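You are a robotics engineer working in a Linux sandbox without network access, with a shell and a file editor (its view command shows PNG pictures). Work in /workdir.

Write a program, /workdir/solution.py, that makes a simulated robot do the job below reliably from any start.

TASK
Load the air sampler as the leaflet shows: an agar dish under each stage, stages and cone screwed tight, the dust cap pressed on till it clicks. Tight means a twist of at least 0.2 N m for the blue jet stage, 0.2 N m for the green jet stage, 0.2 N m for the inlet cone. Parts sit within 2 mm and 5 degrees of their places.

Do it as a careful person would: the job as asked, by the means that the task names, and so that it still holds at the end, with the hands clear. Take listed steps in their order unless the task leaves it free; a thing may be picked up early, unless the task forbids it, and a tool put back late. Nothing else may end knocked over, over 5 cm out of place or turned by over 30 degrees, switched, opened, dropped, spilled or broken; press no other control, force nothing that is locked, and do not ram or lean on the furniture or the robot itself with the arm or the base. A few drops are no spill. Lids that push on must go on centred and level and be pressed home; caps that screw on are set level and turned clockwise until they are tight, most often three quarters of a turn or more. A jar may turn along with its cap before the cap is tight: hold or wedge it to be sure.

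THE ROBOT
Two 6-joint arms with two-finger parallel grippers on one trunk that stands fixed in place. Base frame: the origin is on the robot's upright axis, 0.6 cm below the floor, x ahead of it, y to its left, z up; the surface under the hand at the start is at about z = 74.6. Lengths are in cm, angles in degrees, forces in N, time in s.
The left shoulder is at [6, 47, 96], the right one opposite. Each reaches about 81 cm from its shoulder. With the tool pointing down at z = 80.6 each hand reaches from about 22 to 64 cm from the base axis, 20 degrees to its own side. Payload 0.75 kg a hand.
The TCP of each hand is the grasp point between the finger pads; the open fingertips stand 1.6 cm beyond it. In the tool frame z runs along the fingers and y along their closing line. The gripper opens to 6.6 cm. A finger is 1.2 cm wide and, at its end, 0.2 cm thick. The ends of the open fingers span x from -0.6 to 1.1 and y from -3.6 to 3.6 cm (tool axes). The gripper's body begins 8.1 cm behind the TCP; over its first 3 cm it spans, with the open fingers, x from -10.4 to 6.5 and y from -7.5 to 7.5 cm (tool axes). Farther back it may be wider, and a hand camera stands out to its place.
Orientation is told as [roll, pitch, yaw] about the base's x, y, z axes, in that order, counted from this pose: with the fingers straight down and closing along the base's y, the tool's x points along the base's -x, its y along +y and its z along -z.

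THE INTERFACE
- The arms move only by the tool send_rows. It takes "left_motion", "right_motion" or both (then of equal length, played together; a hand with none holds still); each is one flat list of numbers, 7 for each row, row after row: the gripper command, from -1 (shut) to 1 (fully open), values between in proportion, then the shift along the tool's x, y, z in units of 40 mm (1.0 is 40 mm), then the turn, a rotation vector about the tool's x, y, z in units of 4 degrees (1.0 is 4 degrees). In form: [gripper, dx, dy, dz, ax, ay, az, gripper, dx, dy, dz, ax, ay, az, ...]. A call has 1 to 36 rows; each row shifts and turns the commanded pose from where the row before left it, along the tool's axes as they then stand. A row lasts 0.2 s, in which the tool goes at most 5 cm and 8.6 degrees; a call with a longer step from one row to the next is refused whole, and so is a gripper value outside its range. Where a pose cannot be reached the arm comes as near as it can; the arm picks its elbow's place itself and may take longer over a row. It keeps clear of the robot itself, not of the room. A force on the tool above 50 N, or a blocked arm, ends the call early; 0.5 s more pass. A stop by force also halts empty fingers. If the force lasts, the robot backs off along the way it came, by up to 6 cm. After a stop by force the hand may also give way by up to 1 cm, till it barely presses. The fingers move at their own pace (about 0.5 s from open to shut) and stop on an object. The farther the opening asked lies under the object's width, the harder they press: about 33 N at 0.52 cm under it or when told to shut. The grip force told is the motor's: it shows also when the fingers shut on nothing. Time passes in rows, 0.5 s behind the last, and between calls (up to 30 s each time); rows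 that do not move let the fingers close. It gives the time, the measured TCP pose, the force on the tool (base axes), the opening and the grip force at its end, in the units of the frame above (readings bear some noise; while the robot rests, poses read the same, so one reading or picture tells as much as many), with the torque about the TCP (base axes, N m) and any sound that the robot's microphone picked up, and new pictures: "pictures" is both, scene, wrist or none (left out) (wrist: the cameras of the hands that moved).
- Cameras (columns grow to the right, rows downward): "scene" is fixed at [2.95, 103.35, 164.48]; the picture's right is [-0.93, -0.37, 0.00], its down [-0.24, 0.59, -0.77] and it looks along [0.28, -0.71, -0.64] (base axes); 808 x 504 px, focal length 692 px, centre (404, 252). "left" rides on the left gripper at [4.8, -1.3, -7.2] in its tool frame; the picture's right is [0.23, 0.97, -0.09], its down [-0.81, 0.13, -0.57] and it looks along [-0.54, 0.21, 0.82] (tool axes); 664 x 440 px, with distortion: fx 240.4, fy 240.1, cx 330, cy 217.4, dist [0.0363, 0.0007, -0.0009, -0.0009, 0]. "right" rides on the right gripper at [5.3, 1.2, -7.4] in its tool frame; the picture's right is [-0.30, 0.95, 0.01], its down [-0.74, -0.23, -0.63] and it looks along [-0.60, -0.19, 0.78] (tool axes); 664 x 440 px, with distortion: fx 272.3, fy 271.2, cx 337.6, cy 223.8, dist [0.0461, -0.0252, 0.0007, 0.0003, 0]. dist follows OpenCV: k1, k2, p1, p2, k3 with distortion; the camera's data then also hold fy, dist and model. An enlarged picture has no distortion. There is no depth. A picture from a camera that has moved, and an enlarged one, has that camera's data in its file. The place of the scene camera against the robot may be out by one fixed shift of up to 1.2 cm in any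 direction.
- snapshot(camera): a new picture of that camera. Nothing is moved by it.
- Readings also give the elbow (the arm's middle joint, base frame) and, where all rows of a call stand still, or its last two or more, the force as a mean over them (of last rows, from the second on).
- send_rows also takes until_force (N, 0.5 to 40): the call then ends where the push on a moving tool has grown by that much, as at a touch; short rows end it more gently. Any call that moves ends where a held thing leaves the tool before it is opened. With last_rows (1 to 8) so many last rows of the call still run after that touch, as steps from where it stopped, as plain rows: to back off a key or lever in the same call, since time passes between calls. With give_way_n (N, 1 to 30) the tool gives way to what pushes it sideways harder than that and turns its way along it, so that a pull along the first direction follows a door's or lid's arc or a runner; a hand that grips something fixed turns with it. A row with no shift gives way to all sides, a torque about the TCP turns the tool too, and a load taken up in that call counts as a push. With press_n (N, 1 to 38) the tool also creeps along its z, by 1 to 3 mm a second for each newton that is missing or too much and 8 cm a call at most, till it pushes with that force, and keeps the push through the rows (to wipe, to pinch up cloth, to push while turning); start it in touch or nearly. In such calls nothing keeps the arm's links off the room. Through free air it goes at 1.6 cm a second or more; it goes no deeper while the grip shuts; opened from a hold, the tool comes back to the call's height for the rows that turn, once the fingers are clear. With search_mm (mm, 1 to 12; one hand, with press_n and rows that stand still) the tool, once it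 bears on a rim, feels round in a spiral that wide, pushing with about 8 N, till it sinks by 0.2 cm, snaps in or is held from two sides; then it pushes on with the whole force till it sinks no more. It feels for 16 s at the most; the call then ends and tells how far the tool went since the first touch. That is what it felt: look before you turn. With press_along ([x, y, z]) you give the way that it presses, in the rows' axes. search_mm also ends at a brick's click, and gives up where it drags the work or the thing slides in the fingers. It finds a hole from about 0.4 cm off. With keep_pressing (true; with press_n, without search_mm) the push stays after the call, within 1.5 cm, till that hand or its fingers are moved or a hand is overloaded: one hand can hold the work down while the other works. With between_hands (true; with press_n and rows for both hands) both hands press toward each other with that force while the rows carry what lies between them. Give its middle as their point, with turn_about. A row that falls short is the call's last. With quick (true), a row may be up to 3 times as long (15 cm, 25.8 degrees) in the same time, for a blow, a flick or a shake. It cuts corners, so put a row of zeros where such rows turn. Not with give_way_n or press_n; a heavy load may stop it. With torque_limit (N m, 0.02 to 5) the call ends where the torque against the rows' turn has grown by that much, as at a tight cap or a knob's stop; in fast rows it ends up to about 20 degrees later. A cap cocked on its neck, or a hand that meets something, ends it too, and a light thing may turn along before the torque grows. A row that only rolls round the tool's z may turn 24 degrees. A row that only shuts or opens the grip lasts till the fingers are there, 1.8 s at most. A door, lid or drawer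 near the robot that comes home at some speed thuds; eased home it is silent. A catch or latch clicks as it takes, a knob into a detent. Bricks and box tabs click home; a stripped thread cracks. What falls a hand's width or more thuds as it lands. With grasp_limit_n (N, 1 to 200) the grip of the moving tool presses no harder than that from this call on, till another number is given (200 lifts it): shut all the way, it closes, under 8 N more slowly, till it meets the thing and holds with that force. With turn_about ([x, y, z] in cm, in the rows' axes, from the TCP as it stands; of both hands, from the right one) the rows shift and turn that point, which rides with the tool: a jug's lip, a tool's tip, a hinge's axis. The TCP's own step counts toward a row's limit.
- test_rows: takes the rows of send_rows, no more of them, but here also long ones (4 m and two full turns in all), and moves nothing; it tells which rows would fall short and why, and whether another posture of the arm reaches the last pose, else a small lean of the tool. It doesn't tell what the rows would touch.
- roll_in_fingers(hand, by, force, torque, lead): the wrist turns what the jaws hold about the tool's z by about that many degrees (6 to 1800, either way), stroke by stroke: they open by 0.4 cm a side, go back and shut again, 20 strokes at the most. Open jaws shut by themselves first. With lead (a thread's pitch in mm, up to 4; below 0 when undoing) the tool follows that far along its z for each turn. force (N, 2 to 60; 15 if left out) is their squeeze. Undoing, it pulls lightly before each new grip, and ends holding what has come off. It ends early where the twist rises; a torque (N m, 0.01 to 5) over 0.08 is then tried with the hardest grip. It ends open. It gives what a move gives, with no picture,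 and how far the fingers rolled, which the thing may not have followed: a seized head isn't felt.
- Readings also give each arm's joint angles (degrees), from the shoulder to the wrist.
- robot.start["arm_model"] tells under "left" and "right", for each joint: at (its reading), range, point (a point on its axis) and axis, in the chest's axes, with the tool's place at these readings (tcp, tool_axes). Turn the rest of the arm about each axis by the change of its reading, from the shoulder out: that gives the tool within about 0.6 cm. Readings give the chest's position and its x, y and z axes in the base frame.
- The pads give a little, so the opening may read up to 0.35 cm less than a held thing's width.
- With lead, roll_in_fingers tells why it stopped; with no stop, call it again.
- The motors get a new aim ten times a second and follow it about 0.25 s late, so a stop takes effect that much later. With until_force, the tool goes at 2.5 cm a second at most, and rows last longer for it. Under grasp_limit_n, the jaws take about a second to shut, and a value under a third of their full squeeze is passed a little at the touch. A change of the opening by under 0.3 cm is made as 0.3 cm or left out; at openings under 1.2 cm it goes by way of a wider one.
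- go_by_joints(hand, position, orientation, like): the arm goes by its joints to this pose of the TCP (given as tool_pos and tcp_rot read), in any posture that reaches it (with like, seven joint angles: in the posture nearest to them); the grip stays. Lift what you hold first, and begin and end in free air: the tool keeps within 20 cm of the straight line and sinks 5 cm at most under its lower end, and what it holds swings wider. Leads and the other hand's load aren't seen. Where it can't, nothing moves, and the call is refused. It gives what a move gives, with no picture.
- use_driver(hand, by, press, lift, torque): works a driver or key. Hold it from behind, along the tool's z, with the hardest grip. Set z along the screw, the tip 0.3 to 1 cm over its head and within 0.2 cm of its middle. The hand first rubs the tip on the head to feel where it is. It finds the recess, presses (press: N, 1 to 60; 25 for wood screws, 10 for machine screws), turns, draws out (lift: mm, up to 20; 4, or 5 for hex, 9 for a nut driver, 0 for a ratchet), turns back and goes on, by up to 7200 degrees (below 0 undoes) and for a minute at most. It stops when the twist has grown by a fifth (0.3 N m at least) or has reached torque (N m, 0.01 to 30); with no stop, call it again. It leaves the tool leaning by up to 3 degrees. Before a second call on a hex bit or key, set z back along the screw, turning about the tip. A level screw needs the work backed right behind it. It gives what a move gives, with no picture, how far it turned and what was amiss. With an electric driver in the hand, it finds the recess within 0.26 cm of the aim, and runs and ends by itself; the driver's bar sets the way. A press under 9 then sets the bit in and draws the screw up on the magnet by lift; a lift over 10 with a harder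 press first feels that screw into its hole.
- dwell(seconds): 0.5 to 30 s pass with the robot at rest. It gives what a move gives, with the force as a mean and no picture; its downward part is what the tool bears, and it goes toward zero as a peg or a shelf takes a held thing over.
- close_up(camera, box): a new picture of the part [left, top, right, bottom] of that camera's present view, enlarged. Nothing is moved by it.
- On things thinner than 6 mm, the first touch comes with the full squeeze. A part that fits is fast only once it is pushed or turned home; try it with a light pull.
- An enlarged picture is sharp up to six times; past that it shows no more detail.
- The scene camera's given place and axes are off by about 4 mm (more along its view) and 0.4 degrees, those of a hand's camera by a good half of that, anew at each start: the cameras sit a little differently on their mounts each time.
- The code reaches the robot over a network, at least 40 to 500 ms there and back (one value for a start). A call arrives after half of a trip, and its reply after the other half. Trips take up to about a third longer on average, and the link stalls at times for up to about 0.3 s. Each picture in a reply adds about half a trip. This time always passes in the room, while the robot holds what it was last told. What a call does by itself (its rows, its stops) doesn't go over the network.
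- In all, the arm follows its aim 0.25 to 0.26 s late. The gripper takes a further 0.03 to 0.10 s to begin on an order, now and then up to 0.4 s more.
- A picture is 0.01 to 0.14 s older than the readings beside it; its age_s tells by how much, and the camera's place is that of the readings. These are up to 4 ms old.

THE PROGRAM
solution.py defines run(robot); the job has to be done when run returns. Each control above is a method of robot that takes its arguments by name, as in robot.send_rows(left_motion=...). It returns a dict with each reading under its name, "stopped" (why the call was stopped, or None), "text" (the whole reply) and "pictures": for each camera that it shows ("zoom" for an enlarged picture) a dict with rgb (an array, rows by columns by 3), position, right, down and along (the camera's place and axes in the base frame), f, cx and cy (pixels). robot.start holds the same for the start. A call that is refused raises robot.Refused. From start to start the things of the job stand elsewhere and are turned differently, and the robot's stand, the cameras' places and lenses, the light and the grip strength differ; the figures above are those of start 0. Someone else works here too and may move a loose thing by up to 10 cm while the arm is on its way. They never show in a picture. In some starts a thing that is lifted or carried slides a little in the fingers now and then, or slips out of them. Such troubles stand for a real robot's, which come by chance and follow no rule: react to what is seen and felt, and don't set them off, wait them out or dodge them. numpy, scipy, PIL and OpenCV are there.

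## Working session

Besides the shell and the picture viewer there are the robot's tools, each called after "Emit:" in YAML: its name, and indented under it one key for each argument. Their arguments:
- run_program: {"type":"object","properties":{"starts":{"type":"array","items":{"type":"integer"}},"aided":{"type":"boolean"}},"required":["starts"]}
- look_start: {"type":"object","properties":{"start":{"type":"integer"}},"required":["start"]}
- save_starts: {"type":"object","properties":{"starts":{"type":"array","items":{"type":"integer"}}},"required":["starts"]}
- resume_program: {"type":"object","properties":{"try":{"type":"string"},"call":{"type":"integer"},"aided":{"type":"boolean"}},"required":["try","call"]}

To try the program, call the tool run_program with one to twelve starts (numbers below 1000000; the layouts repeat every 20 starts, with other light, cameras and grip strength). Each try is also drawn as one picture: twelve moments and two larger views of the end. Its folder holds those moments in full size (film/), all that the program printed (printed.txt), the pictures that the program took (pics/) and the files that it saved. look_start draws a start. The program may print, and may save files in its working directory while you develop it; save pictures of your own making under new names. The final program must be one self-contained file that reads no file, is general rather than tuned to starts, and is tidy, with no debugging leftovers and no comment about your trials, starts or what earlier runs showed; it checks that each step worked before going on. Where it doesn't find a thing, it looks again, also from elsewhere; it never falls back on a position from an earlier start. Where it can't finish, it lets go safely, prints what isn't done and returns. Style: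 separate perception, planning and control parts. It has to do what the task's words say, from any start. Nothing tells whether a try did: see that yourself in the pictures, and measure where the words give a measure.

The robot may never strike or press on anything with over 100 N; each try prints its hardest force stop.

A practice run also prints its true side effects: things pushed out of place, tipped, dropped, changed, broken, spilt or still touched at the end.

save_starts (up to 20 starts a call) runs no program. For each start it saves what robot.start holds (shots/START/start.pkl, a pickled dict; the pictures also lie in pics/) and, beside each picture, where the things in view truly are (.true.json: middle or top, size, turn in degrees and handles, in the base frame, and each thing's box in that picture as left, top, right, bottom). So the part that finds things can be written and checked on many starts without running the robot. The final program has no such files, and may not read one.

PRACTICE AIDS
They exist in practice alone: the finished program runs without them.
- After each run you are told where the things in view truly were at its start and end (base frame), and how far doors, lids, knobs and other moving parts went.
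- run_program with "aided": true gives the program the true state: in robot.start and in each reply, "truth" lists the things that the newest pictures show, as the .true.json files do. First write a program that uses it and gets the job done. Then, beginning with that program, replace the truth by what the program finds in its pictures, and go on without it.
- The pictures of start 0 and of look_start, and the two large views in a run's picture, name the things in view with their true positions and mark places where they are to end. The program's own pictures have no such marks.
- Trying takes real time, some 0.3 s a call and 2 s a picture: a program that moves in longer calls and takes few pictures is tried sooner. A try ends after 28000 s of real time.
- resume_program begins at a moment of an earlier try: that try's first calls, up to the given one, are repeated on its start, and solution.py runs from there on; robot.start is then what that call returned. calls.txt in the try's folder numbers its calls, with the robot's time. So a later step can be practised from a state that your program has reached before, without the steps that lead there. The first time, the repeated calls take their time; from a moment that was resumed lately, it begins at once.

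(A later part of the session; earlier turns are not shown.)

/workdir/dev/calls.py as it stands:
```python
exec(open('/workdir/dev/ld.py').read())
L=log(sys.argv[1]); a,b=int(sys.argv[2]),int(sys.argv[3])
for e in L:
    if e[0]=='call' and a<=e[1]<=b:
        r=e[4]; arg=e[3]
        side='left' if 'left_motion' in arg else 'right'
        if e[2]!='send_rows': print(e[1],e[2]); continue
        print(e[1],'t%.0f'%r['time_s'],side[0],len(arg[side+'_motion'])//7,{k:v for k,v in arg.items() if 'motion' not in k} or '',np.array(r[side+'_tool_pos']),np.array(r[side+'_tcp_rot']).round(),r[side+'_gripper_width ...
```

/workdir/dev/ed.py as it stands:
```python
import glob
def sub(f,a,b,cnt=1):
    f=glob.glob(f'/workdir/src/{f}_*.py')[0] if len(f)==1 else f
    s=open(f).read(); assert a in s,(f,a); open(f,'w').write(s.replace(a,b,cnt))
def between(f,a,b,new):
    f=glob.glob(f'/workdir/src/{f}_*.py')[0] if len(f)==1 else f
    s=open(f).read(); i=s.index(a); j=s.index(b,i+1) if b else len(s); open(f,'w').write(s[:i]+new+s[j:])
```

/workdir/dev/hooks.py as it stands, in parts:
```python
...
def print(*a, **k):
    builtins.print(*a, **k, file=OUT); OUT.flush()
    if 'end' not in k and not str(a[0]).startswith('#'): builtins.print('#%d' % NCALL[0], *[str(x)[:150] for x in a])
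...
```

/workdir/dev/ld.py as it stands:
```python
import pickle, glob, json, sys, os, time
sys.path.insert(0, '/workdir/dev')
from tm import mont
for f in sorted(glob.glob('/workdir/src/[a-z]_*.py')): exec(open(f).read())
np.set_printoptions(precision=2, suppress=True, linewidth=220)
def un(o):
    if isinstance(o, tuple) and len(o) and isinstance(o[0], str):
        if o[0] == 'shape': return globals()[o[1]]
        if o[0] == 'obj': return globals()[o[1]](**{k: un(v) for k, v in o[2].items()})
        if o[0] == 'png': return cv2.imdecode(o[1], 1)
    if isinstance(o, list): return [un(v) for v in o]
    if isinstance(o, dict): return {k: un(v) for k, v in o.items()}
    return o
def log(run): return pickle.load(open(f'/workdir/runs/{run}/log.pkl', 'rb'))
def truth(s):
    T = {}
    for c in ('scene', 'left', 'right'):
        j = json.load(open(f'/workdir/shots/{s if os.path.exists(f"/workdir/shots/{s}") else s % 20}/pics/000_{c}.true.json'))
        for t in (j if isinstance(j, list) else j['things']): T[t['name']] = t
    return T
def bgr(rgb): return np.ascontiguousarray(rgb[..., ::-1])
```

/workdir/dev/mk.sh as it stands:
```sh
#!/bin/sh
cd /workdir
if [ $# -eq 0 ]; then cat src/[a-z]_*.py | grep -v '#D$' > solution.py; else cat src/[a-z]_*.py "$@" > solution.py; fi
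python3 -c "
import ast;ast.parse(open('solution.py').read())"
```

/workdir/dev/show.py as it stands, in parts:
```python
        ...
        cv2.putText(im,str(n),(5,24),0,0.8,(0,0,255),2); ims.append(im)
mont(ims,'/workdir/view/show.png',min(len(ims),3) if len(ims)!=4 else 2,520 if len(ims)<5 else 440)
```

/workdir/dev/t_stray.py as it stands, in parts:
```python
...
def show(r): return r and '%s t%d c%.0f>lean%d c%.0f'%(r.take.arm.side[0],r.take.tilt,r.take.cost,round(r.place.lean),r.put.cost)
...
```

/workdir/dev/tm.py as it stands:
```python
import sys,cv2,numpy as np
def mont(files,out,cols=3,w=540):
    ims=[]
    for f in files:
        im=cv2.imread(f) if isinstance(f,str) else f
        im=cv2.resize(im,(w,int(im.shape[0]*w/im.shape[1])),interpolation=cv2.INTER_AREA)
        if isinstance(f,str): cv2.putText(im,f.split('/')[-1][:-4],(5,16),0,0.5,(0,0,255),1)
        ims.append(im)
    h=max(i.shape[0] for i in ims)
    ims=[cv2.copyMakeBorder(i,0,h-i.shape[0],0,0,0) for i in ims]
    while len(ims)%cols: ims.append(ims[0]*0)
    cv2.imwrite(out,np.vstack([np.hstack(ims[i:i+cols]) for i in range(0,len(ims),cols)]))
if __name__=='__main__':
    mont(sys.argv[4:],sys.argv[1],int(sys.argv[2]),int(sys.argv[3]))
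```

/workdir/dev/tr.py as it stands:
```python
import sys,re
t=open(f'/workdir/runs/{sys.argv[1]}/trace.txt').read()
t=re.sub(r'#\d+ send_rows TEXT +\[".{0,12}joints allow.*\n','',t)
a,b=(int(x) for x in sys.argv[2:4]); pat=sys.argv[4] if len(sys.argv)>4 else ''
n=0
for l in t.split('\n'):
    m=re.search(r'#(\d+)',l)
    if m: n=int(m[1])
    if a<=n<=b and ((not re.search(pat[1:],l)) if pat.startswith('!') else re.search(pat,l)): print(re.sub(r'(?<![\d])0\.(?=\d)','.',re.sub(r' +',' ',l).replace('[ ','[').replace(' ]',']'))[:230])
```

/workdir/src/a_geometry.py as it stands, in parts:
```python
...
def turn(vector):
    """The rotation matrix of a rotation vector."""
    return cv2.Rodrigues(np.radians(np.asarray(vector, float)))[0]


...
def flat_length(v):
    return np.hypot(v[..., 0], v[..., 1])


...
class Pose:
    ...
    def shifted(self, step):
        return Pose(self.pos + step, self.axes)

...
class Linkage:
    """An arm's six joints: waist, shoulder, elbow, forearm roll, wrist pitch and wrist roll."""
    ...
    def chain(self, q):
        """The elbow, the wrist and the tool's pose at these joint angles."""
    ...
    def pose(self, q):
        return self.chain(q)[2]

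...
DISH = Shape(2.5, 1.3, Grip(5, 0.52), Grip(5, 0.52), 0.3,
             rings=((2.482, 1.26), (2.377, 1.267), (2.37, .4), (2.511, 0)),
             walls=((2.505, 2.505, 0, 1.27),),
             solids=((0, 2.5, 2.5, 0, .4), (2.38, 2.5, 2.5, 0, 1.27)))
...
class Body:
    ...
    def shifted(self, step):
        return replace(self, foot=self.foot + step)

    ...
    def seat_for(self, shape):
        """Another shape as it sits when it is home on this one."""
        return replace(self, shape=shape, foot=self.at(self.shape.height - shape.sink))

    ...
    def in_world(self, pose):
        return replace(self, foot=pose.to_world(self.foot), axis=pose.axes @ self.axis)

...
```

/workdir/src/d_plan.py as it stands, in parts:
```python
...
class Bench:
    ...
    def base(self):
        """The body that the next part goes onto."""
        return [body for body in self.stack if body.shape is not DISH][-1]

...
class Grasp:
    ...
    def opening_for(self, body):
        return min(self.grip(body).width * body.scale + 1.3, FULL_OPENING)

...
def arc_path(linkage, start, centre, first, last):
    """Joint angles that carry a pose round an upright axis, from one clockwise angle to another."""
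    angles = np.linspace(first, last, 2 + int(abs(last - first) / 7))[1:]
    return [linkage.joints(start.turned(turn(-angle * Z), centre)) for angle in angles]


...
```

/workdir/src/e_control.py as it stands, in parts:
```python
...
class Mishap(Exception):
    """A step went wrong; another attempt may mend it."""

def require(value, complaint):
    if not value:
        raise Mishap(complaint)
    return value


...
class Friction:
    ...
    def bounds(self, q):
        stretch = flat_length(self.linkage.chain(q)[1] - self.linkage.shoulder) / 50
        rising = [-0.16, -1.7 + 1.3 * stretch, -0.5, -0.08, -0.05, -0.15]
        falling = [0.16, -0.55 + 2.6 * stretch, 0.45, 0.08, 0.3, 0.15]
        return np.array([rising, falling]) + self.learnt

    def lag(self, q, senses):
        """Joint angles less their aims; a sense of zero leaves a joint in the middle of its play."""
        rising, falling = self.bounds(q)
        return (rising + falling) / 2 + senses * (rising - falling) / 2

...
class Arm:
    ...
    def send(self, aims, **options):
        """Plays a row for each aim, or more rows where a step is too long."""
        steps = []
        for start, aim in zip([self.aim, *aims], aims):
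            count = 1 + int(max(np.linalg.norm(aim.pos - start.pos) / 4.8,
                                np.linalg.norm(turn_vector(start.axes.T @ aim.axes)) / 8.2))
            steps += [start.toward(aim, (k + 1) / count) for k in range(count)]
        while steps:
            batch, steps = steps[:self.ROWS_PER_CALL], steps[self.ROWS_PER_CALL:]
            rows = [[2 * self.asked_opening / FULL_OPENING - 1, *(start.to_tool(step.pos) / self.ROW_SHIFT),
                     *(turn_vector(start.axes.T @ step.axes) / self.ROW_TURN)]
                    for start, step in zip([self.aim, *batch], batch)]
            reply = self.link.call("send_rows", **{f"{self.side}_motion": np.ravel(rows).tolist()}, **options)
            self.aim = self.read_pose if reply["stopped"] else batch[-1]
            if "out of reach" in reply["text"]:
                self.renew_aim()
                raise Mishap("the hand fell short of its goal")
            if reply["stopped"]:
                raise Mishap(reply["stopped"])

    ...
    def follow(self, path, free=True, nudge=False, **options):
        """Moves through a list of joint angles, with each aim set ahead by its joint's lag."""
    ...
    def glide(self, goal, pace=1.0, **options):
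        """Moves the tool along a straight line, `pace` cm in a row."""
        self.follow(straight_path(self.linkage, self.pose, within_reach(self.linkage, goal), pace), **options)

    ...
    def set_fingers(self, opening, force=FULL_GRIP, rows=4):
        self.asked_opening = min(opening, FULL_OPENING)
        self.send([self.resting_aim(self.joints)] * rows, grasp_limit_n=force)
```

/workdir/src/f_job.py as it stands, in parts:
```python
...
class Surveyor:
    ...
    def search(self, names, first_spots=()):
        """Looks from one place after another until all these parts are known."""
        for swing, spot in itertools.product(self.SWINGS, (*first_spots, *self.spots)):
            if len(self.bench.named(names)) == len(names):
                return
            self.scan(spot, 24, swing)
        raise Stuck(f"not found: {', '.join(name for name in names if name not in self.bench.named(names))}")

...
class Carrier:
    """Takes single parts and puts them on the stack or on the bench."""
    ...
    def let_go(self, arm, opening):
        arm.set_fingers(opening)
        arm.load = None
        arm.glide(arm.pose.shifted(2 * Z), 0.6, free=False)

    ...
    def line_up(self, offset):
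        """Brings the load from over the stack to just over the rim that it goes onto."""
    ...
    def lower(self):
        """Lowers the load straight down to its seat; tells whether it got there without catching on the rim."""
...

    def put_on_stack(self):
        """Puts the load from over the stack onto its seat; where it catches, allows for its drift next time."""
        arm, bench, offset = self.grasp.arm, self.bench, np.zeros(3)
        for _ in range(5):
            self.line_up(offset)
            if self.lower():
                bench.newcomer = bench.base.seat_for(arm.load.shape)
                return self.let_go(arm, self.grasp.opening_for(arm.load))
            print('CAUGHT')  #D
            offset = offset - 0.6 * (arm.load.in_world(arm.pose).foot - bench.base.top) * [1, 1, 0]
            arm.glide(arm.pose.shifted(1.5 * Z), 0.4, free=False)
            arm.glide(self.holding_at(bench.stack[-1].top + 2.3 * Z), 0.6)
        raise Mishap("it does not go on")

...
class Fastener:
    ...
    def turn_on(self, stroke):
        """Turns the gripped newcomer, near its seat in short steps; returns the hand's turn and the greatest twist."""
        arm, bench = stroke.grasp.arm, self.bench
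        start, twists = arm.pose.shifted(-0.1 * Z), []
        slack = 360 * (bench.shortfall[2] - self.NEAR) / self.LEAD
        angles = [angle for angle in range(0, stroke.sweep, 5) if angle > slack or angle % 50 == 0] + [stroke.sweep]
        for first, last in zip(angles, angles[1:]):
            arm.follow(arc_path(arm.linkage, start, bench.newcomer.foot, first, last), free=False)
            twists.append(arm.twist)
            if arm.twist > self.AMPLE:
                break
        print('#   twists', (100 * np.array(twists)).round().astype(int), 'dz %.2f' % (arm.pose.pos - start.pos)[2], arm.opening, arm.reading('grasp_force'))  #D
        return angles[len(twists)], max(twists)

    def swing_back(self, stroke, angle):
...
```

Emit:
run_program:
  starts: [201,213,214,217]
  aided: true

```text
start 201: the program ran to its end; ended at 1569 s after 856 calls; force stops 0; side effects: none; picture: runs/026_start201/film.png
truly, at the start (base frame, cm): red agar dish middle [58.3, 27.9, 74.8], turned -137.0 degrees; yellow agar dish middle [46.1, -13.1, 74.8], turned 108.0 degrees; brown agar dish middle [35.7, 6.9, 74.8], turned -141.0 degrees; blue jet stage middle [36.4, -14.0, 76.0], turned -86.0 degrees; green jet stage middle [42.3, -27.6, 76.0], turned -106.0 degrees; inlet cone middle [56.9, -11.6, 77.0], turned 122.0 degrees; orange dust cap middle [37.8, 26.0, 74.9], turned -114.0 degrees
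truly, at the end (base frame, cm): blue jet stage middle [49.3, 2.8, 83.0], turned -102.0 degrees; green jet stage middle [49.3, 2.8, 85.9], turned -99.0 degrees; inlet cone middle [49.3, 2.8, 89.8], turned 9.0 degrees; orange dust cap middle [49.3, 2.8, 92.3], turned -32.0 degrees
#286 green jet stage: stopped in row 9 (right hand): the held thing left the tool; the commanded pose is now the measured one
#477 brown agar dish: the part is not under the hand
#813 CAUGHT
#856 The sampler is loaded.

start 213: the program ran to its end; ended at 1397 s after 796 calls; force stops 0; side effects: none; picture: runs/026_start213/film.png
truly, at the start (base frame, cm): brown agar dish middle [58.8, 1.8, 75.0], turned -70.0 degrees; yellow agar dish middle [36.2, -41.1, 75.0], turned 41.0 degrees; red agar dish middle [37.7, 3.2, 75.0], turned 113.0 degrees; blue jet stage middle [49.8, -26.0, 76.0], turned -80.0 degrees; green jet stage middle [61.1, -25.3, 76.0], turned 127.0 degrees; inlet cone middle [38.3, -21.3, 76.9], turned -153.0 degrees; orange dust cap middle [53.7, 23.5, 75.1], turned -153.0 degrees
truly, at the end (base frame, cm): blue jet stage middle [50.5, -7.3, 82.2], turned 167.0 degrees; green jet stage middle [50.5, -7.3, 84.8], turned -31.0 degrees; inlet cone middle [50.5, -7.3, 88.2], turned 99.0 degrees; orange dust cap middle [50.5, -7.3, 90.4], turned -97.0 degrees
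#730 CAUGHT
#741 CAUGHT
#752 CAUGHT
#796 The sampler is loaded.

start 214: the program ran to its end; ended at 1669 s after 963 calls; force stops 0; side effects: none; picture: runs/026_start214/film.png
truly, at the start (base frame, cm): red agar dish middle [45.3, 24.3, 74.5], turned 96.0 degrees; yellow agar dish middle [66.5, -32.9, 74.5], turned -4.0 degrees; brown agar dish middle [47.6, 17.4, 74.5], turned -98.0 degrees; blue jet stage middle [43.2, -7.3, 75.6], turned 79.0 degrees; green jet stage middle [31.6, -22.0, 75.6], turned 161.0 degrees; inlet cone middle [64.8, -1.7, 76.6], turned -143.0 degrees; orange dust cap middle [60.5, 23.7, 74.7], turned -102.0 degrees
truly, at the end (base frame, cm): red agar dish middle [53.3, -8.6, 81.8], turned -22.0 degrees; yellow agar dish middle [53.3, -8.4, 84.6], turned 12.0 degrees; blue jet stage middle [53.3, -8.4, 82.5], turned -43.0 degrees; green jet stage middle [53.3, -8.4, 85.2], turned -128.0 degrees; inlet cone middle [53.3, -8.4, 89.0], turned -108.0 degrees; orange dust cap middle [53.3, -8.4, 91.4], turned 120.0 degrees
#878 inlet cone: the fingers do not get round the part
#963 The sampler is loaded.

start 217: the program ran to its end; ended at 1935 s after 1145 calls; force stops 0; side effects: none; picture: runs/026_start217/film.png
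truly, at the start (base frame, cm): brown agar dish middle [43.8, -37.3, 74.1], turned -85.0 degrees; yellow agar dish middle [53.8, 21.8, 74.1], turned -29.0 degrees; red agar dish middle [56.7, -9.7, 74.1], turned -36.0 degrees; blue jet stage middle [52.2, -37.6, 75.1], turned 29.0 degrees; green jet stage middle [60.0, -20.4, 75.1], turned -50.0 degrees; inlet cone middle [44.2, -29.9, 76.0], turned -90.0 degrees; orange dust cap middle [59.0, 29.5, 74.2], turned -25.0 degrees
truly, at the end (base frame, cm): blue jet stage middle [44.6, -9.5, 81.5], turned -117.0 degrees; green jet stage middle [44.6, -9.5, 84.1], turned -140.0 degrees; inlet cone middle [44.6, -9.5, 87.6], turned 93.0 degrees; orange dust cap middle [44.6, -9.5, 89.8], turned -120.0 degrees
#714 inlet cone: stopped in row 4 (right hand): the held thing left the tool; the commanded pose is now the measured one
#866 inlet cone: stopped in row 4 (right hand): the held thing left the tool; the commanded pose is now the measured one
#924 inlet cone: stopped in row 4 (right hand): the held thing left the tool; the commanded pose is now the measured one
#1145 The sampler is loaded.
```

```bash
cd /workdir && rm -rf dev/src_v4 && cp -r src dev/src_v4 && python3 dev/tr.py 026_start213 715 775 '!depth' | head -70; python3 dev/tr.py 026_start217 700 1145 'HUNT|RELAY|MOUNT|cone:' | cut -c1-200
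```

```text
#717 look CAP .94 [.07 -.03 .03] [-.2 .1] 
#720 look CAP .94 [0. -0. -0.] [.1 -.1] 
#721 look Shape .96 [.01 -.01 .01] [0. -0.] 
#721 direct [.01 -.01 .01]
#724 above foot-ref [-0. -0. .3] tilt [.29 -.16] F [-14. 18. -2.] T [-.25 -.1 .02] w 2.74 9.8
#726 look CAP .93 [-.01 .01 0.] [0. 0.] 
#726 lower foot-ref [.03 .03 -.01] tilt [.2 -.01] F [-10. 12. 0.] T [-.18 -.07 .01] w 2.74 9.6
#728 look CAP .93 [-.01 .02 -0.] [1.6 -2.] 
#728 lower foot-ref [-.02 .02 -.26] tilt [1.78 -1.87] F [-12. 14. -0.] T [-.16 -.19 -.03] w 2.74 9.7
#730 look CAP .88 [-.03 .04 .01] [2.5 -3.1] 
#730 lower foot-ref [-.04 .05 -.83] tilt [4.21 -4.99] F [0. -1. 7.] T [.12 .23 -.04] w 2.74 9.7
CAUGHT
#733 look CAP .94 [.02 -.02 -.01] [-.6 .7] 
#734 look Shape .96 [.03 .04 .02] [-.1 -.1] 
#734 direct [.02 .03 .02]
#737 above foot-ref [-0. -0. .29] tilt [.06 .17] F [-7. 8. 2.] T [-.18 -.02 .05] w 2.74 9.6
#739 look CAP .93 [-0. 0. 0.] [.1 -0.] 
#739 lower foot-ref [.07 -.05 -.07] tilt [.11 .28] F [2. -3. 4.] T [.17 .2 -.05] w 2.74 9.8
#741 look CAP .96 [-.07 .08 .01] [5.4 -6.7] 
#741 lower foot-ref [.01 0. -.21] tilt [5.23 -5.96] F [2. -3. 8.] T [.24 .14 .06] w 2.74 9.8
CAUGHT
#744 look CAP .93 [-0. .01 0.] [.3 -.3] 
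#745 look Shape .98 [.06 .05 -.01] [-.2 -.1] 
#745 direct [.05 .04 -.01]
#748 above foot-ref [.03 .01 .19] tilt [.26 .02] F [-6. 7. -3.] T [-.21 -.13 .02] w 2.74 9.6
#750 look CAP .93 [-.01 0. -0.] [0. -0.] 
#750 lower foot-ref [.11 .06 -.02] tilt [.27 .1] F [-5. 7. 3.] T [-.03 -.06 .03] w 2.74 10.1
#752 look CAP .98 [-.02 .02 -.01] [2.4 -3.1] 
#752 lower foot-ref [.05 -.02 -.15] tilt [2.36 -2.56] F [-1. -1. 6.] T [.13 .07 -.02] w 2.74 9.9
CAUGHT
#755 look CAP .95 [-.01 .01 0.] [-0. .1] 
#756 look Shape .96 [.09 .06 .01] [-.2 -.2] 
#756 direct [.08 .05 .01]
#758 above foot-ref [.01 -.02 .26] tilt [-.06 -.21] F [10. -13. -5.] T [-.02 -.09 -.01] w 2.74 10.2
#760 look CAP .97 [-0. -0. 0.] [-0. -0.] 
#760 lower foot-ref [.04 .03 -.03] tilt [.3 .13] F [0. 1. 4.] T [.19 .27 .08] w 2.74 10.1
#762 look CAP .97 [.01 -0. 0.] [-0. 0.] 
#762 lower foot-ref [-.03 .03 -.56] tilt [-.03 .07] F [1. -2. 5.] T [.27 .15 .01] w 2.74 10.1
#764 look CAP .95 [-0. 0. 0.] [0. -0.] 
#764 lower foot-ref [.04 .03 -1.] tilt [-.23 -.19] F [-4. 4. 4.] T [.32 .25 -.03] w 2.74 10.1
#769 look CAP .99 [.02 .03 .14] [.1 -.1] 
#769 inspect [.02 .03 .14] [.07 -.06]
#770 TRUTH [([50.6, -7.3, 90.5], [89.7, 91.2], -97.0, 0)]
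#770 press right 18 [.02 .03 .14]
#775 look CAP .91 [-.16 .03 .01] [-.1 -.6] 
inlet cone: stopped in row 4 (right hand): the held thing left the tool; the commanded pose is now the measured one
inlet cone: stopped in row 4 (right hand): the held thing left the tool; the commanded pose is now the measured one
inlet cone: stopped in row 4 (right hand): the held thing left the tool; the commanded pose is now the measured one
#1082 MOUNT dust cap left 40 42.86 4.82
```

```bash
cd /workdir && cat > dev/lagfit.py <<'E'
exec(open('/workdir/dev/ld.py').read())
st=pickle.load(open('/workdir/shots/0/start.pkl','rb')); K=Linkage(st['arm_model']['left'],st['chest position'])
R=[]
for run in sys.argv[1:]:
    L=log(run)
    for e in L:
        if e[0]=='lag':
            q=e[3]; R.append((flat_length(K.chain(q)[1]-K.shoulder)/50,q-e[4],e[5],e[6],q))
    S=[e for e in L if e[0]=='settle']; print(run,'settles',len(S),'calls',sum(e[2] for e in S),'max',np.sort([e[2] for e in S])[-6:])
s=np.array([r[0] for r in R]); lag=np.array([r[1] for r in R]); sen=np.array([r[2] for r in R]); pred=np.array([r[3] for r in R])
for j in range(6):
    out=[]
    for d in (1,-1):
        m=sen[:,j]==d; A=np.c_[np.ones(m.sum()),s[m]]
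        c=least_squares(lambda c:A@c-lag[m,j],[0,0],loss='soft_l1',f_scale=.1).x
        out.append('%+d: %.2f %+.2f*s med %.2f  mad %.3f online %.3f'%(d,*c,np.median(lag[m,j]),np.median(abs(A@c-lag[m,j])),np.median(abs(pred[m,j]-lag[m,j]))))
    print(j,' | '.join(out))
E
python3 dev/lagfit.py 026_start201 026_start213 026_start214 026_start217
```

```text
026_start201 settles 106 calls 126 max [4 4 4 6 7 7]
026_start213 settles 95 calls 115 max [ 3  3  3  3  4 10]
026_start214 settles 116 calls 175 max [5 5 6 6 6 6]
026_start217 settles 92 calls 105 max [4 4 4 5 8 8]
0 +1: 0.22 -0.32*s med -0.12  mad 0.064 online 0.052 | -1: 0.04 +0.06*s med 0.10  mad 0.064 online 0.060
1 +1: -0.14 +0.56*s med 0.45  mad 0.155 online 0.138 | -1: 0.42 +2.16*s med 2.74  mad 0.180 online 0.163
2 +1: -0.38 +0.47*s med 0.10  mad 0.205 online 0.208 | -1: 0.07 +0.62*s med 0.71  mad 0.237 online 0.240
3 +1: -0.02 -0.09*s med -0.12  mad 0.105 online 0.099 | -1: 0.03 +0.06*s med 0.09  mad 0.142 online 0.124
4 +1: -0.11 +0.07*s med -0.03  mad 0.208 online 0.189 | -1: -0.17 +0.28*s med 0.11  mad 0.168 online 0.170
5 +1: -0.04 +0.05*s med 0.02  mad 0.162 online 0.204 | -1: -0.17 +0.29*s med 0.13  mad 0.167 online 0.168
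```

```bash
cd /workdir && cat > dev/catch.py <<'E'
import re,glob,sys,numpy as np
def vec(s): return np.array([float(x) for x in s.split()])
rows={}
for f in sorted(sum([glob.glob(f'/workdir/runs/{p}*/trace.txt') for p in sys.argv[2:]],[])):
    L=open(f).read().split('\n'); name=None; cur=None
    for l in L:
        m=re.search(r'sampler \[([^\]]*)\]',l)
        if m: S=vec(m[1])
        m=re.search(r'MOUNT (.*) (left|right) (\d+)',l)
        if m: name,side,tilt=m[1].split()[-1],m[2],m[3]; h=np.arctan2(S[1]-(47 if side=='left' else -47),S[0]-6); R=np.array([[np.cos(h),np.sin(h)],[-np.sin(h),np.cos(h)]]); k=0
        m=re.search(r'(above|lower) foot-ref \[([^\]]*)\] tilt \[([^\]]*)\]',l)
        if m:
            if m[1]=='above': cur=[f.split('/')[3].replace('_start',':'),side[0],tilt,k,[],'']; rows.setdefault(name,[]).append(cur); k+=1
            p=vec(m[2]); cur[4].append((*(R@p[:2]),p[2],*(R@vec(m[3]))))
        if l.startswith('CAUGHT'): cur[5]='CAUGHT'
for n,r in rows.items(): print(n,len([x for x in r if x[3]==0]),'first caught',len([x for x in r if x[3]==0 and x[5]]),'later caught',len([x for x in r if x[3] and x[5]]))
for r in rows.get(sys.argv[1],[]): print(*r[:4],' | '.join('%3.0f %3.0f %4.0f t%2.0f'%(100*s[0],100*s[1],100*s[2],s[3]) for s in r[4]),r[5])
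E
python3 dev/catch.py cap 023 024 026; python3 dev/tr.py 026_start217 640 1082 'twists|turned|TRUTH|stroke|cone:' | cut -c1-150 | head -60
```

```text
dish 68 first caught 4 later caught 6
stage 44 first caught 1 later caught 0
cone 22 first caught 2 later caught 0
cap 23 first caught 13 later caught 7
023:104 r 18 0   3  -0   39 t-0 |   6   6   -8 t-0 |  -7  -1  -69 t 6 CAUGHT
023:104 r 18 1  -8  -3   28 t 0 |  -6   3   -5 t-0 |  -4  -3  -67 t-0 |   0   4  -97 t-0 
023:106 l 24 0   2  -4   41 t 0 |   1  -8    9 t-0 |  -3  -2  -12 t 3 |  -7  -4 -106 t 3 CAUGHT
023:106 l 24 1  -7  -7   22 t 0 |  -6  -8   -1 t-0 |  -8  -3  -35 t 5 CAUGHT
023:106 l 24 2 -15  -3   31 t-0 | -12 -13    1 t-0 | -12   4  -71 t-1 | -10  -0 -111 t-1 
023:107 l 24 0  -0  -4   42 t-0 |   4   1   -6 t 1 |  -4   0  -78 t 1 |   7   3 -108 t 0 
023:108 l 28 0  -4   1   17 t 0 |  -2  -8    2 t 0 |  -4   3  -64 t-0 |  -4  -9 -104 t-0 
023:109 l 36 0   0  -3   44 t 0 |  -4   3   -8 t-0 |  -4  -5  -68 t-0 |   1  -6 -112 t-0 
023:110 r 32 0  -3  -4   28 t 0 |  -1   1   -6 t 0 |   9 -27  -76 t-9 CAUGHT
023:110 r 32 1   6   1   13 t 0 |   5  -6  -11 t 1 |   1  -1  -67 t 6 CAUGHT
023:110 r 32 2  -7   2   12 t 0 |  -3   1   -1 t 1 |  -1  -2  -49 t-2 |  -0  -3 -115 t-1 
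023:111 r 28 0   3  -4   31 t-0 |  -4 -22    0 t 0 |  12 -12   -9 t 2 |  12  -1  -21 t10 CAUGHT
023:111 r 28 1  -5   2   40 t-0 | -12  -7   -7 t-0 |  -9   1  -64 t-2 |   1  -3 -104 t-2 
023:112 r 24 0   2  -6   28 t-0 |  19 -13   15 t-1 |  17  -7   -6 t 4 CAUGHT
023:112 r 24 1 -13   1   15 t 0 | -14  -9   -9 t-0 |  -9  -5  -68 t-1 |  -6  -0 -108 t-1 
024:200 l 24 0  -1   3   24 t-0 |   5   7  -13 t-0 |  -3   5  -62 t 4 CAUGHT
024:200 l 24 1  -6   4   24 t 0 |  -1   8   -4 t-0 |  -4   2  -52 t 1 |   2   2  -97 t 1 
024:202 l 32 0  -2  -4   28 t-0 |   1   0   -8 t-0 |  -9   2  -75 t 3 CAUGHT
024:202 l 32 1 -11  -0   25 t-0 |   1   4   -0 t-0 |  -8  -5  -68 t 1 |  -0   1 -104 t 0 
024:203 r 28 0   1   2   33 t 0 |   3  13   -3 t-0 |  -0  -1  -57 t 4 CAUGHT
024:203 r 28 1  -8  -2   35 t-0 |  -8  -0  -20 t-0 |  -2  -6  -54 t-0 |  -7   2 -115 t-0 
024:205 l 18 0  -3   1   21 t 0 |  -5   5  -11 t-0 |   2   4  -75 t 2 |  -3   4 -103 t 2 
024:213 l 40 0   0   4   22 t-0 |   8  30    2 t-0 |  22  31   -4 t 2 |  24  29   -6 t 4 CAUGHT
024:213 l 40 1 -10  -2   29 t 0 |   6  35    6 t-0 |  18  30    8 t-1 CAUGHT
024:213 l 40 2   4  -2   33 t-0 |  15  24   -1 t-0 |  26  14    0 t 0 CAUGHT
024:213 l 40 3  -2   8   27 t-0 |   8  41    1 t-0 |  18  32   -2 t 0 CAUGHT
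024:213 r 24 0  -3   5   27 t-0 |  -2  -4  -23 t 0 |  -4  -3  -96 t 0 |   6  -7  -99 t 0 
024:215 r 24 0   4   3   25 t 0 |   4  -1   -4 t-4 CAUGHT
024:215 r 24 1   5   1   24 t 0 |  -4   4  -11 t 0 |  -0  -3  -73 t 0 |   3   1 -119 t 0 
024:216 l 36 0   1  -4   24 t 0 |  -3   3   -0 t 0 |   1  -1  -53 t 1 |   3  -7 -108 t 1 
024:217 l 40 0  -1  -4   31 t 0 |  -2   8   -9 t-0 |  -4   1  -74 t 0 |   2  -2 -106 t 1 
024:218 l 28 0  -2   5   20 t 0 |   4  17    3 t-1 |  -4   3  -42 t 4 CAUGHT
024:218 l 28 1 -10  -3   40 t-0 |  -6   0   -6 t-1 |  -5  -5  -94 t-1 |  -1  -3 -104 t-0 
024:219 r 32 0   1   4   33 t 0 |   7   1   -7 t 0 |   2  -1  -75 t 1 |   3  -0 -116 t 0 
026:201 l 28 0  -4   4   18 t 0 |   4   6    0 t-4 CAUGHT
026:201 l 28 1  -2  -2   33 t-0 |  -6  -2  -38 t 0 |   2   1  -59 t-0 |   1  -3 -115 t 0 
026:213 l 40 0   0   0   30 t 0 |  -0   4   -1 t 0 |  -3  -0  -26 t 3 |  -6  -0  -83 t 7 CAUGHT
026:213 l 40 1   0   0   29 t-0 |   8   2   -7 t-0 |   1   1  -21 t 8 CAUGHT
026:213 l 40 2   1   3   19 t 0 |   2  12   -2 t 0 |   5   3  -15 t 3 CAUGHT
026:213 l 40 3   2  -0   26 t 0 |   0   5   -3 t 0 |  -4  -0  -56 t-0 |   0   5 -100 t 0 
026:214 r 24 0  -3  -2   25 t 0 |  -5  -2  -41 t 0 |   2  -1  -72 t 1 |   0  -1 -108 t 0 
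026:217 l 40 0   6  -3   33 t-0 |   1  -1  -25 t-1 |   3   5  -72 t-0 |   4   4 -102 t 0 
#675 turned [.07 -.05 -.05]
#676 TRUTH [([44.6, -9.5, 87.6], [85.0, 90.2], 93.0, 0)]
inlet cone: stopped in row 4 (right hand): the held thing left the tool; the commanded pose is now the measured one
#720 TRUTH [([44.6, -9.5, 87.6], [85.0, 90.2], 93.0, 0)]
#720 stroke right 0 200
#730 turned [.01 -.04 -.06]
#731 TRUTH [([44.6, -9.5, 87.6], [85.0, 90.2], 93.0, 0)]
# twists [12 31 37 25 23 13 8 23 39 32 21 9 10 27 33 29 19 10 9 26 36 31 21 14 8 28 37 27 24 16 7 22 37 27 20 16 7 30 38 28] dz -.02 2.21 33.0
#778 turned [.02 -.03 -.01]
#779 TRUTH [([44.6, -9.5, 87.6], [85.0, 90.2], 93.0, 0)]
# twists [3 24 36 33 23 13 9 24 38 26 19 20 5 27 38 31 24 18 4 23 39 29 22 14 7 24 39 29 19 14 10 25 42 35 23 17 7 26 42 28] dz .04 2.21 33.2
#827 turned [.01 -.03 -.04]
#828 TRUTH [([44.6, -9.5, 87.6], [85.0, 90.2], 93.0, 0)]
inlet cone: stopped in row 4 (right hand): the held thing left the tool; the commanded pose is now the measured one
#872 TRUTH [([44.6, -9.5, 87.6], [85.0, 90.2], 94.0, 0)]
#872 stroke right 0 200
#883 turned [.06 -.01 -.03]
#884 TRUTH [([44.6, -9.5, 87.6], [85.0, 90.2], 94.0, 0)]
inlet cone: stopped in row 4 (right hand): the held thing left the tool; the commanded pose is now the measured one
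#930 TRUTH [([44.6, -9.5, 87.6], [85.0, 90.2], 95.0, 0)]
#930 stroke right 0 200
#938 turned [.01 -.05 -.06]
#939 TRUTH [([44.6, -9.5, 87.6], [85.0, 90.2], 95.0, 0)]
# twists [16 27 39 28 20 12 4 25 35 28 23 16 5 22 35 33 24 12 7 27 36 30 22 17 8 27 43 28 23 15 8 28 38 28 22 13 7 25 32 32] dz -.06 2.2 32.7
#985 turned [0. -.03 -.08]
#986 TRUTH [([44.6, -9.5, 87.6], [85.0, 90.2], 93.0, 0)]
# twists [8 26 39 26 19 13 3 20 36 29 25 14 8 29 37 25 23 14 8 26 41 33 22 16 8 29 37 30 23 15 10 24 42 28 23 18 16 26 41 36] dz -.05 2.18 33.0
#1033 turned [-0. -.01 -.06]
#1034 TRUTH [([44.6, -9.5, 87.6], [85.0, 90.2], 93.0, 0)]
# twists [9 26 44 28 26 12 6 30 40 31 21 13 8 28 36 29 26 17 11 27 42 28 20 23 8 26 40 32 25 16 2 23 40 29 26 11 6 29 40 27] dz -.03 2.2 33.1
#1077 TRUTH [([44.6, -9.5, 87.6], [85.0, 90.2], 93.0, 0)]
```

```bash
cd /workdir && python3 - <<'E'
exec(open('/workdir/dev/ed.py').read())
sub('e','''        rising = [-0.16, -1.7 + 1.3 * stretch, -0.5, -0.08, -0.05, -0.15]
        falling = [0.16, -0.55 + 2.6 * stretch, 0.45, 0.08, 0.3, 0.15]
''','''        rising = [-0.14, -0.15 + 0.55 * stretch, -0.45 + 0.45 * stretch, -0.1, -0.08, -0.1]
        falling = [0.14, 0.4 + 2.15 * stretch, 0.15 + 0.6 * stretch, 0.1, 0.2, 0.2]
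''')
sub('e','''def require(''','''class Slip(Mishap):
    """What the fingers held has left them."""


def require(''')
sub('e','''                raise Mishap(reply["stopped"])''','''                raise (Slip if "left the tool" in reply["stopped"] else Mishap)(reply["stopped"])''')
sub('f','''        for first, last in zip(angles, angles[1:]):
            arm.follow(arc_path(arm.linkage, start, bench.newcomer.foot, first, last), free=False)
            twists.append(arm.twist)
            if arm.twist > self.AMPLE:
                break
''','''        with contextlib.suppress(Slip):
            for first, last in zip(angles, angles[1:]):
                arm.follow(arc_path(arm.linkage, start, bench.newcomer.foot, first, last), free=False)
                twists.append(arm.twist)
                if arm.twist > self.AMPLE:
                    break
''')
sub('f',"max(twists)\n","max(twists, default=0)\n")
between('f','    def put_on_stack','            arm.glide(arm.pose.shifted(1.5','''    def put_on_stack(self):
        """Puts the load from over the stack onto its seat. Where it catches, its drift and lean tell the miss."""
        arm, bench, offset = self.grasp.arm, self.bench, np.zeros(3)
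        for _ in range(6):
            self.line_up(offset)
            if self.lower():
                bench.newcomer = bench.base.seat_for(arm.load.shape)
                return self.let_go(arm, self.grasp.opening_for(arm.load))
            print('CAUGHT')  #D
            load = arm.load.in_world(arm.pose)
            offset = (offset - 0.5 * (load.foot - bench.base.top - offset) - 4 * load.axis / max(load.lean, 4)) * [1, 1, 0]
''')
E
cat > dev/inject.py <<'E'

# ---- injected drops ----
_bring0 = Carrier.bring; DONE = {}
def _bring(self, grasp, thing):
    _bring0(self, grasp, thing); arm = grasp.arm
    rnd = np.random.default_rng(int(self.bench.table * 1e4) + len(self.bench.stack))
    if NAME[0] not in DONE and rnd.random() < (0.3 if arm.load.shape is DISH else 0.7):
        DONE[NAME[0]] = 1
        d = rnd.uniform(0.5, 4.5); off = turn((self.grasp.heading + 180 + rnd.uniform(-110, 110)) * Z) @ X * d
        arm.glide(arm.pose.shifted(off)); arm.set_fingers(arm.opening + 0.9); arm.glide(arm.pose.shifted(2 * Z)); arm.set_fingers(0)
        raise Slip('DROP %.1f' % d)
    DONE[NAME[0]] = 1
Carrier.bring = _bring
E
sh dev/mk.sh dev/hooks.py dev/inject.py
```

```text
(no output)
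```

Emit:
run_program:
  starts: [200,202,203,205]
  aided: true

```text
start 200: the program ran to its end; ended at 1430 s after 811 calls; force stops 0; side effects: none; picture: runs/027_start200/film.png
truly, at the start (base frame, cm): yellow agar dish middle [45.1, -4.4, 75.2], turned -152.0 degrees; red agar dish middle [47.0, 45.0, 75.2], turned -59.0 degrees; brown agar dish middle [55.8, 25.9, 75.2], turned -14.0 degrees; blue jet stage middle [36.3, 7.2, 76.3], turned 36.0 degrees; green jet stage middle [38.9, -11.7, 76.3], turned 171.0 degrees; inlet cone middle [54.6, 5.2, 77.2], turned -38.0 degrees; orange dust cap middle [38.2, 36.3, 75.3], turned -20.0 degrees
truly, at the end (base frame, cm): blue jet stage middle [46.3, 20.4, 82.6], turned 30.0 degrees; green jet stage middle [46.3, 20.4, 85.2], turned 54.0 degrees; inlet cone middle [46.3, 20.4, 88.7], turned -131.0 degrees; orange dust cap middle [46.3, 20.4, 90.9], turned -103.0 degrees; crusted electrode middle [43.9, -76.6, 75.3], turned -84.0 degrees
#166 blue jet stage: DROP 0.9
#174 blue jet stage: it is not on its seat
#731 dust cap: DROP 4.0
#811 The sampler is loaded.

start 202: the program ran to its end; ended at 4239 s after 1281 calls; force stops 0; side effects: none; picture: runs/027_start202/film.png
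truly, at the start (base frame, cm): yellow agar dish middle [53.9, 23.2, 74.3], turned 62.0 degrees; red agar dish middle [33.3, -3.2, 74.3], turned 171.0 degrees; brown agar dish middle [34.1, -15.3, 74.3], turned 80.0 degrees; blue jet stage middle [73.1, -24.6, 75.5], turned 177.0 degrees; green jet stage middle [52.9, -26.3, 75.5], turned -23.0 degrees; inlet cone middle [58.9, -16.4, 76.4], turned -62.0 degrees; orange dust cap middle [46.4, 15.0, 74.5], turned -171.0 degrees
truly, at the end (base frame, cm): yellow agar dish middle [48.7, -1.1, 81.5], turned -37.0 degrees; brown agar dish middle [48.9, -1.0, 87.0], turned -58.0 degrees; blue jet stage middle [48.8, -1.1, 82.2], turned -23.0 degrees; green jet stage middle [48.8, -1.1, 84.9], turned 98.0 degrees; inlet cone middle [29.5, -67.4, 76.3], turned 111.0 degrees; orange dust cap middle [46.4, 15.0, 74.5], turned -171.0 degrees
#133 blue jet stage: stopped in row 6 (right hand): the held thing left the tool; the commanded pose is now the measured one
#175 blue jet stage: DROP 1.0
#183 blue jet stage: it is not on its seat
#231 RESEAT
#444 green jet stage: DROP 1.0
#452 green jet stage: it is not on its seat
#694 brown agar dish: DROP 4.0
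#810 CAUGHT
#854 inlet cone: DROP 1.9
#995 inlet cone: the fingers missed the part
#1278 Stopped: a fallen part was not found again.
#1281 Not done: inlet cone, dust cap.

start 203: the program ran to its end; ended at 2553 s after 1530 calls; force stops 0; side effects: none; picture: runs/027_start203/film.png
truly, at the start (base frame, cm): brown agar dish middle [40.5, 14.9, 74.4], turned 84.0 degrees; yellow agar dish middle [48.5, 33.5, 74.4], turned -33.0 degrees; red agar dish middle [61.9, -14.9, 74.4], turned 29.0 degrees; blue jet stage middle [61.4, 5.2, 75.6], turned 69.0 degrees; green jet stage middle [42.6, -28.1, 75.6], turned -114.0 degrees; inlet cone middle [54.8, -24.8, 76.6], turned 58.0 degrees; orange dust cap middle [32.6, 0.1, 74.6], turned 121.0 degrees
truly, at the end (base frame, cm): brown agar dish middle [47.2, -2.0, 82.0], turned 152.0 degrees; red agar dish middle [47.4, -2.0, 87.8], turned 66.0 degrees; blue jet stage middle [47.3, -2.1, 82.7], turned -163.0 degrees; green jet stage middle [47.3, -2.1, 85.6], turned -154.0 degrees; inlet cone middle [47.3, -2.1, 89.5], turned -27.0 degrees; orange dust cap middle [59.2, 12.9, 74.6], turned 46.0 degrees
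#104 blue jet stage: DROP 2.6
#334 yellow agar dish: DROP 2.6
#835 dust cap: DROP 1.6
#901 CAUGHT
#918 CAUGHT
#929 CAUGHT
#937 CAUGHT
#948 CAUGHT
#963 CAUGHT
#965 dust cap: it does not go on
#993 dust cap: the part is not under the hand
#1029 CAUGHT
#1041 CAUGHT
#1054 CAUGHT
#1069 CAUGHT
#1079 CAUGHT
#1094 CAUGHT
#1096 dust cap: it does not go on
#1143 CAUGHT
#1154 CAUGHT
#1164 CAUGHT
#1176 CAUGHT
#1190 CAUGHT
#1204 CAUGHT
#1206 dust cap: it does not go on
#1245 CAUGHT
#1258 CAUGHT
#1268 CAUGHT
#1282 CAUGHT
#1294 CAUGHT
#1304 CAUGHT
#1306 dust cap: it does not go on
#1351 CAUGHT
#1363 CAUGHT
#1376 CAUGHT
#1387 CAUGHT
#1401 CAUGHT
#1417 CAUGHT
#1419 dust cap: it does not go on
#1463 CAUGHT
#1473 CAUGHT
#1484 CAUGHT
#1496 CAUGHT
#1506 CAUGHT
#1518 CAUGHT
#1520 dust cap: it does not go on
#1520 Stopped: trouble with the dust cap.
#1530 Not done: dust cap.

start 205: the program ran to its end; ended at 4625 s after 1965 calls; force stops 0; side effects: none; picture: runs/027_start205/film.png
truly, at the start (base frame, cm): red agar dish middle [58.4, 7.7, 74.2], turned 68.0 degrees; yellow agar dish middle [54.9, 14.7, 74.2], turned 130.0 degrees; brown agar dish middle [38.3, 25.0, 74.2], turned 2.0 degrees; blue jet stage middle [40.2, -5.5, 75.3], turned -130.0 degrees; green jet stage middle [56.5, -22.7, 75.3], turned -7.0 degrees; inlet cone middle [33.1, 14.0, 76.2], turned 138.0 degrees; orange dust cap middle [45.0, 30.8, 74.3], turned -58.0 degrees
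truly, at the end (base frame, cm): blue jet stage middle [44.4, 14.2, 82.0], turned -13.0 degrees; green jet stage middle [44.4, 14.2, 84.8], turned 79.0 degrees; inlet cone middle [44.4, 14.2, 88.5], turned -72.0 degrees; orange dust cap middle [35.5, -6.8, 75.0], turned 48.0 degrees; crusted electrode middle [54.7, -82.3, 74.3], turned -77.0 degrees
#131 blue jet stage: stopped in row 7 (left hand): the held thing left the tool; the commanded pose is now the measured one
#177 blue jet stage: DROP 0.9
#185 blue jet stage: it is not on its seat
#267 CAUGHT
#281 CAUGHT
#436 green jet stage: DROP 2.9
#621 brown agar dish: DROP 3.3
#1046 dust cap: DROP 4.3
#1843 dust cap: the part has moved
#1965 Not done: dust cap.
```

```bash
cd /workdir; echo 202; python3 dev/tr.py 027_start202 850 1281 'HUNT \[\(|RELAY|MOUNT|cone:|look CONE' | sed 's/array//g' | cut -c1-170 | head -24; echo 203; python3 dev/tr.py 027_start203 830 905 'HUNT|RELAY|MOUNT|cap:|look CAP' | sed 's/array//g' | cut -c1-170 | head -14; echo 205; python3 dev/tr.py 027_start205 1040 1300 'HUNT|RELAY|MOUNT|cap:' | sed 's/array//g' | cut -c1-170 | head -12
```

```text
202
inlet cone: DROP 1.9
#978 HUNT [(([36.27, -59.03, 76.36]), 124), (([36.22, -58.66, 76.32]), 124), (([36.24, -58.46, 76.29]), 123)]
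#978 RELAY inlet cone right -78 -75.77 [35.2 -9.79 75.2] 30.00 22.72
#981 look CONE .89 [.12 -1.39 .48] [.2 -1.5] 
#987 look CONE .89 [0. -.05 .02] [.3 -.1] 
inlet cone: the fingers missed the part
#1007 HUNT [(([31.07, -65.57, 75.8]), 124)]
203
#830 look CAP .98 [-.01 .02 .01] [-.1 0.] 
dust cap: DROP 1.6
#846 HUNT []
#855 HUNT []
#866 HUNT [(([40.51, -23.29, 74.56]), 179), (([40.57, -23.3 , 74.14]), 3), (([40.5 , -23.21, 74.77]), 3)]
#866 MOUNT dust cap right 28 134.52 2.23
#872 look CAP .90 [-.17 .21 -.29] [.7 -.5] 
#875 look CAP .93 [.15 -.21 .3] [-1.9 2.1] 
#883 look CAP .89 [.01 .16 -.07] [-.6 .3] 
#886 look CAP .85 [-.06 -.04 .07] [.1 -1.2] 
#897 look CAP .87 [-.01 -0. 0.] [-.3 .9] 
#899 look CAP .84 [.14 .08 -.12] [-1.1 1.5] 
#901 look CAP .84 [-.17 -.12 .17] [4.1 .6] 
#904 look CAP .80 [.01 0. -.01] [.3 -.3] 
205
dust cap: DROP 4.3
#1059 HUNT [(([34.61, 20.87, 74.55]), 179), (([34.89, 21.1 , 74.41]), 180), (([34.65, 20.99, 74.62]), 179)]
#1059 RELAY dust cap left 138 108.11 [35.91 -9.51 75.09] 88.00 47.58
#1094 HUNT [(([33.94, -11.39, 75.52]), 90), (([33.37, -11.24, 75.56]), 90), (([34.39, -11.5 , 75.3]), 90)]
#1094 RELAY dust cap left 120 -113.31 [35.61 -6.54 75.07] 80.00 34.41
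#1131 HUNT [(([33.34, -12.44, 75.75]), 167), (([33.14, -12.21, 74.66]), 179), (([34.1 , -12.48, 74.68]), 3)]
#1141 HUNT [(([33.62, -12.05, 75.75]), 164), (([33.23, -12.36, 74.68]), 179), (([34.09, -12.02, 74.49]), 4)]
#1151 HUNT [(([33.25, -12.3 , 74.56]), 179), (([33.18, -12. , 74.67]), 178), (([33.92, -12.72, 74.73]), 3)]
#1151 RELAY dust cap right 138 -47.80 [35.97 -7.88 75.09] 88.00 41.98
#1181 HUNT [(([36.06, -7.41, 75.43]), 90)]
#1188 HUNT [(([36.48, -5.23, 68.47]), 88)]
#1198 HUNT [(([35.89, -7.51, 75.61]), 90), (([35.49, -6.92, 75.55]), 90), (([36.22, -7.62, 75.43]), 90)]
```

```bash
cd /workdir && cat > dev/crop.py <<'E'
exec(open('/workdir/dev/ld.py').read())
ims=[]
for spec in sys.argv[1:]:
    run,ns=spec.split(':'); L=log(run); V={e[1]:e for e in L if e[0]=='view'}
    for n in map(int,ns.split(',')):
        k=max(k for k in V if k<=n); im=bgr(un(V[k][2])); cv2.putText(im,str(k),(5,30),0,1.1,(0,0,255),2); ims.append(im)
mont(ims,'/workdir/view/show.png',min(len(ims),3) if len(ims)!=4 else 2,420)
E
python3 dev/crop.py 027_start203:863,866,875 027_start205:1059,1094,1131 027_start202:981,987,1007; python3 dev/calls.py 027_start202 986 999 | cut -c1-150
```

```text
986 t2458 r 4  [ 35.83 -56.92  76.34] [-13. -49. -80.] 3.76 1.8 [ 7.  9. 12.] [ 0.4  -0.54  0.09]  
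987 close_up
988 t2460 r 5  [ 35.15 -57.9   76.37] [-14. -48. -80.] 3.7 0.5 [10.  4. -7.] [-0.23  0.04 -0.12]  
989 t2462 r 4  [ 35.19 -57.76  76.33] [-14. -48. -80.] 3.7 0.1 [-2. -2. -7.] [ 0.05 -0.07  0.07]  
990 t2463 r 4  [ 35.28 -57.54  76.35] [-14. -48. -80.] 3.7 0.0 [-4. -2. -7.] [ 0.26 -0.09  0.1 ]  
991 t2464 r 4  [ 35.46 -57.53  76.39] [-13. -48. -80.] 3.7 0.1 [-2. -1. -7.] [ 0.17 -0.07 -0.05]  
992 t2466 r 6  [ 35.4  -58.36  76.92] [-14. -48. -80.] 3.7 0.1 [  9.   3. -10.] [ 0.19 -0.07 -0.06]  
993 t2468 r 4  [ 35.35 -58.09  76.72] [-14. -48. -79.] 3.7 0.0 [-8. -3.  5.] [ 0.28 -0.15  0.12]  
994 t2469 r 4  [ 35.58 -58.12  77.  ] [-13. -48. -80.] 3.7 0.1 [ 2.  1. -5.] [ 0.25 -0.09  0.04]  
995 t2471 r 8 {'grasp_limit_n': 200} [ 35.58 -58.12  77.03] [-13. -48. -80.] 0.0 26.1 [ 2.  1. -1.] [-0.26  0.1  -0.01]  
996 t2473 r 4 {'grasp_limit_n': 200} [ 35.49 -58.12  77.  ] [-14. -48. -80.] 1.29 0.0 [ 1.  1. -1.] [-0.07  0.05 -0.1 ]  
997 t2475 r 7  [ 35.43 -58.11  78.96] [-14. -48. -80.] 1.29 0.1 [ 9.  1. -9.] [ 0.24 -0.16  0.17]  
998 go_by_joints
999 t2481 r 26  [ 30.82 -60.08 100.49] [ -1.   3. -25.] 6.6 0.1 [ 6. -2. -0.] [-0.19 -0.26  0.01]  
```

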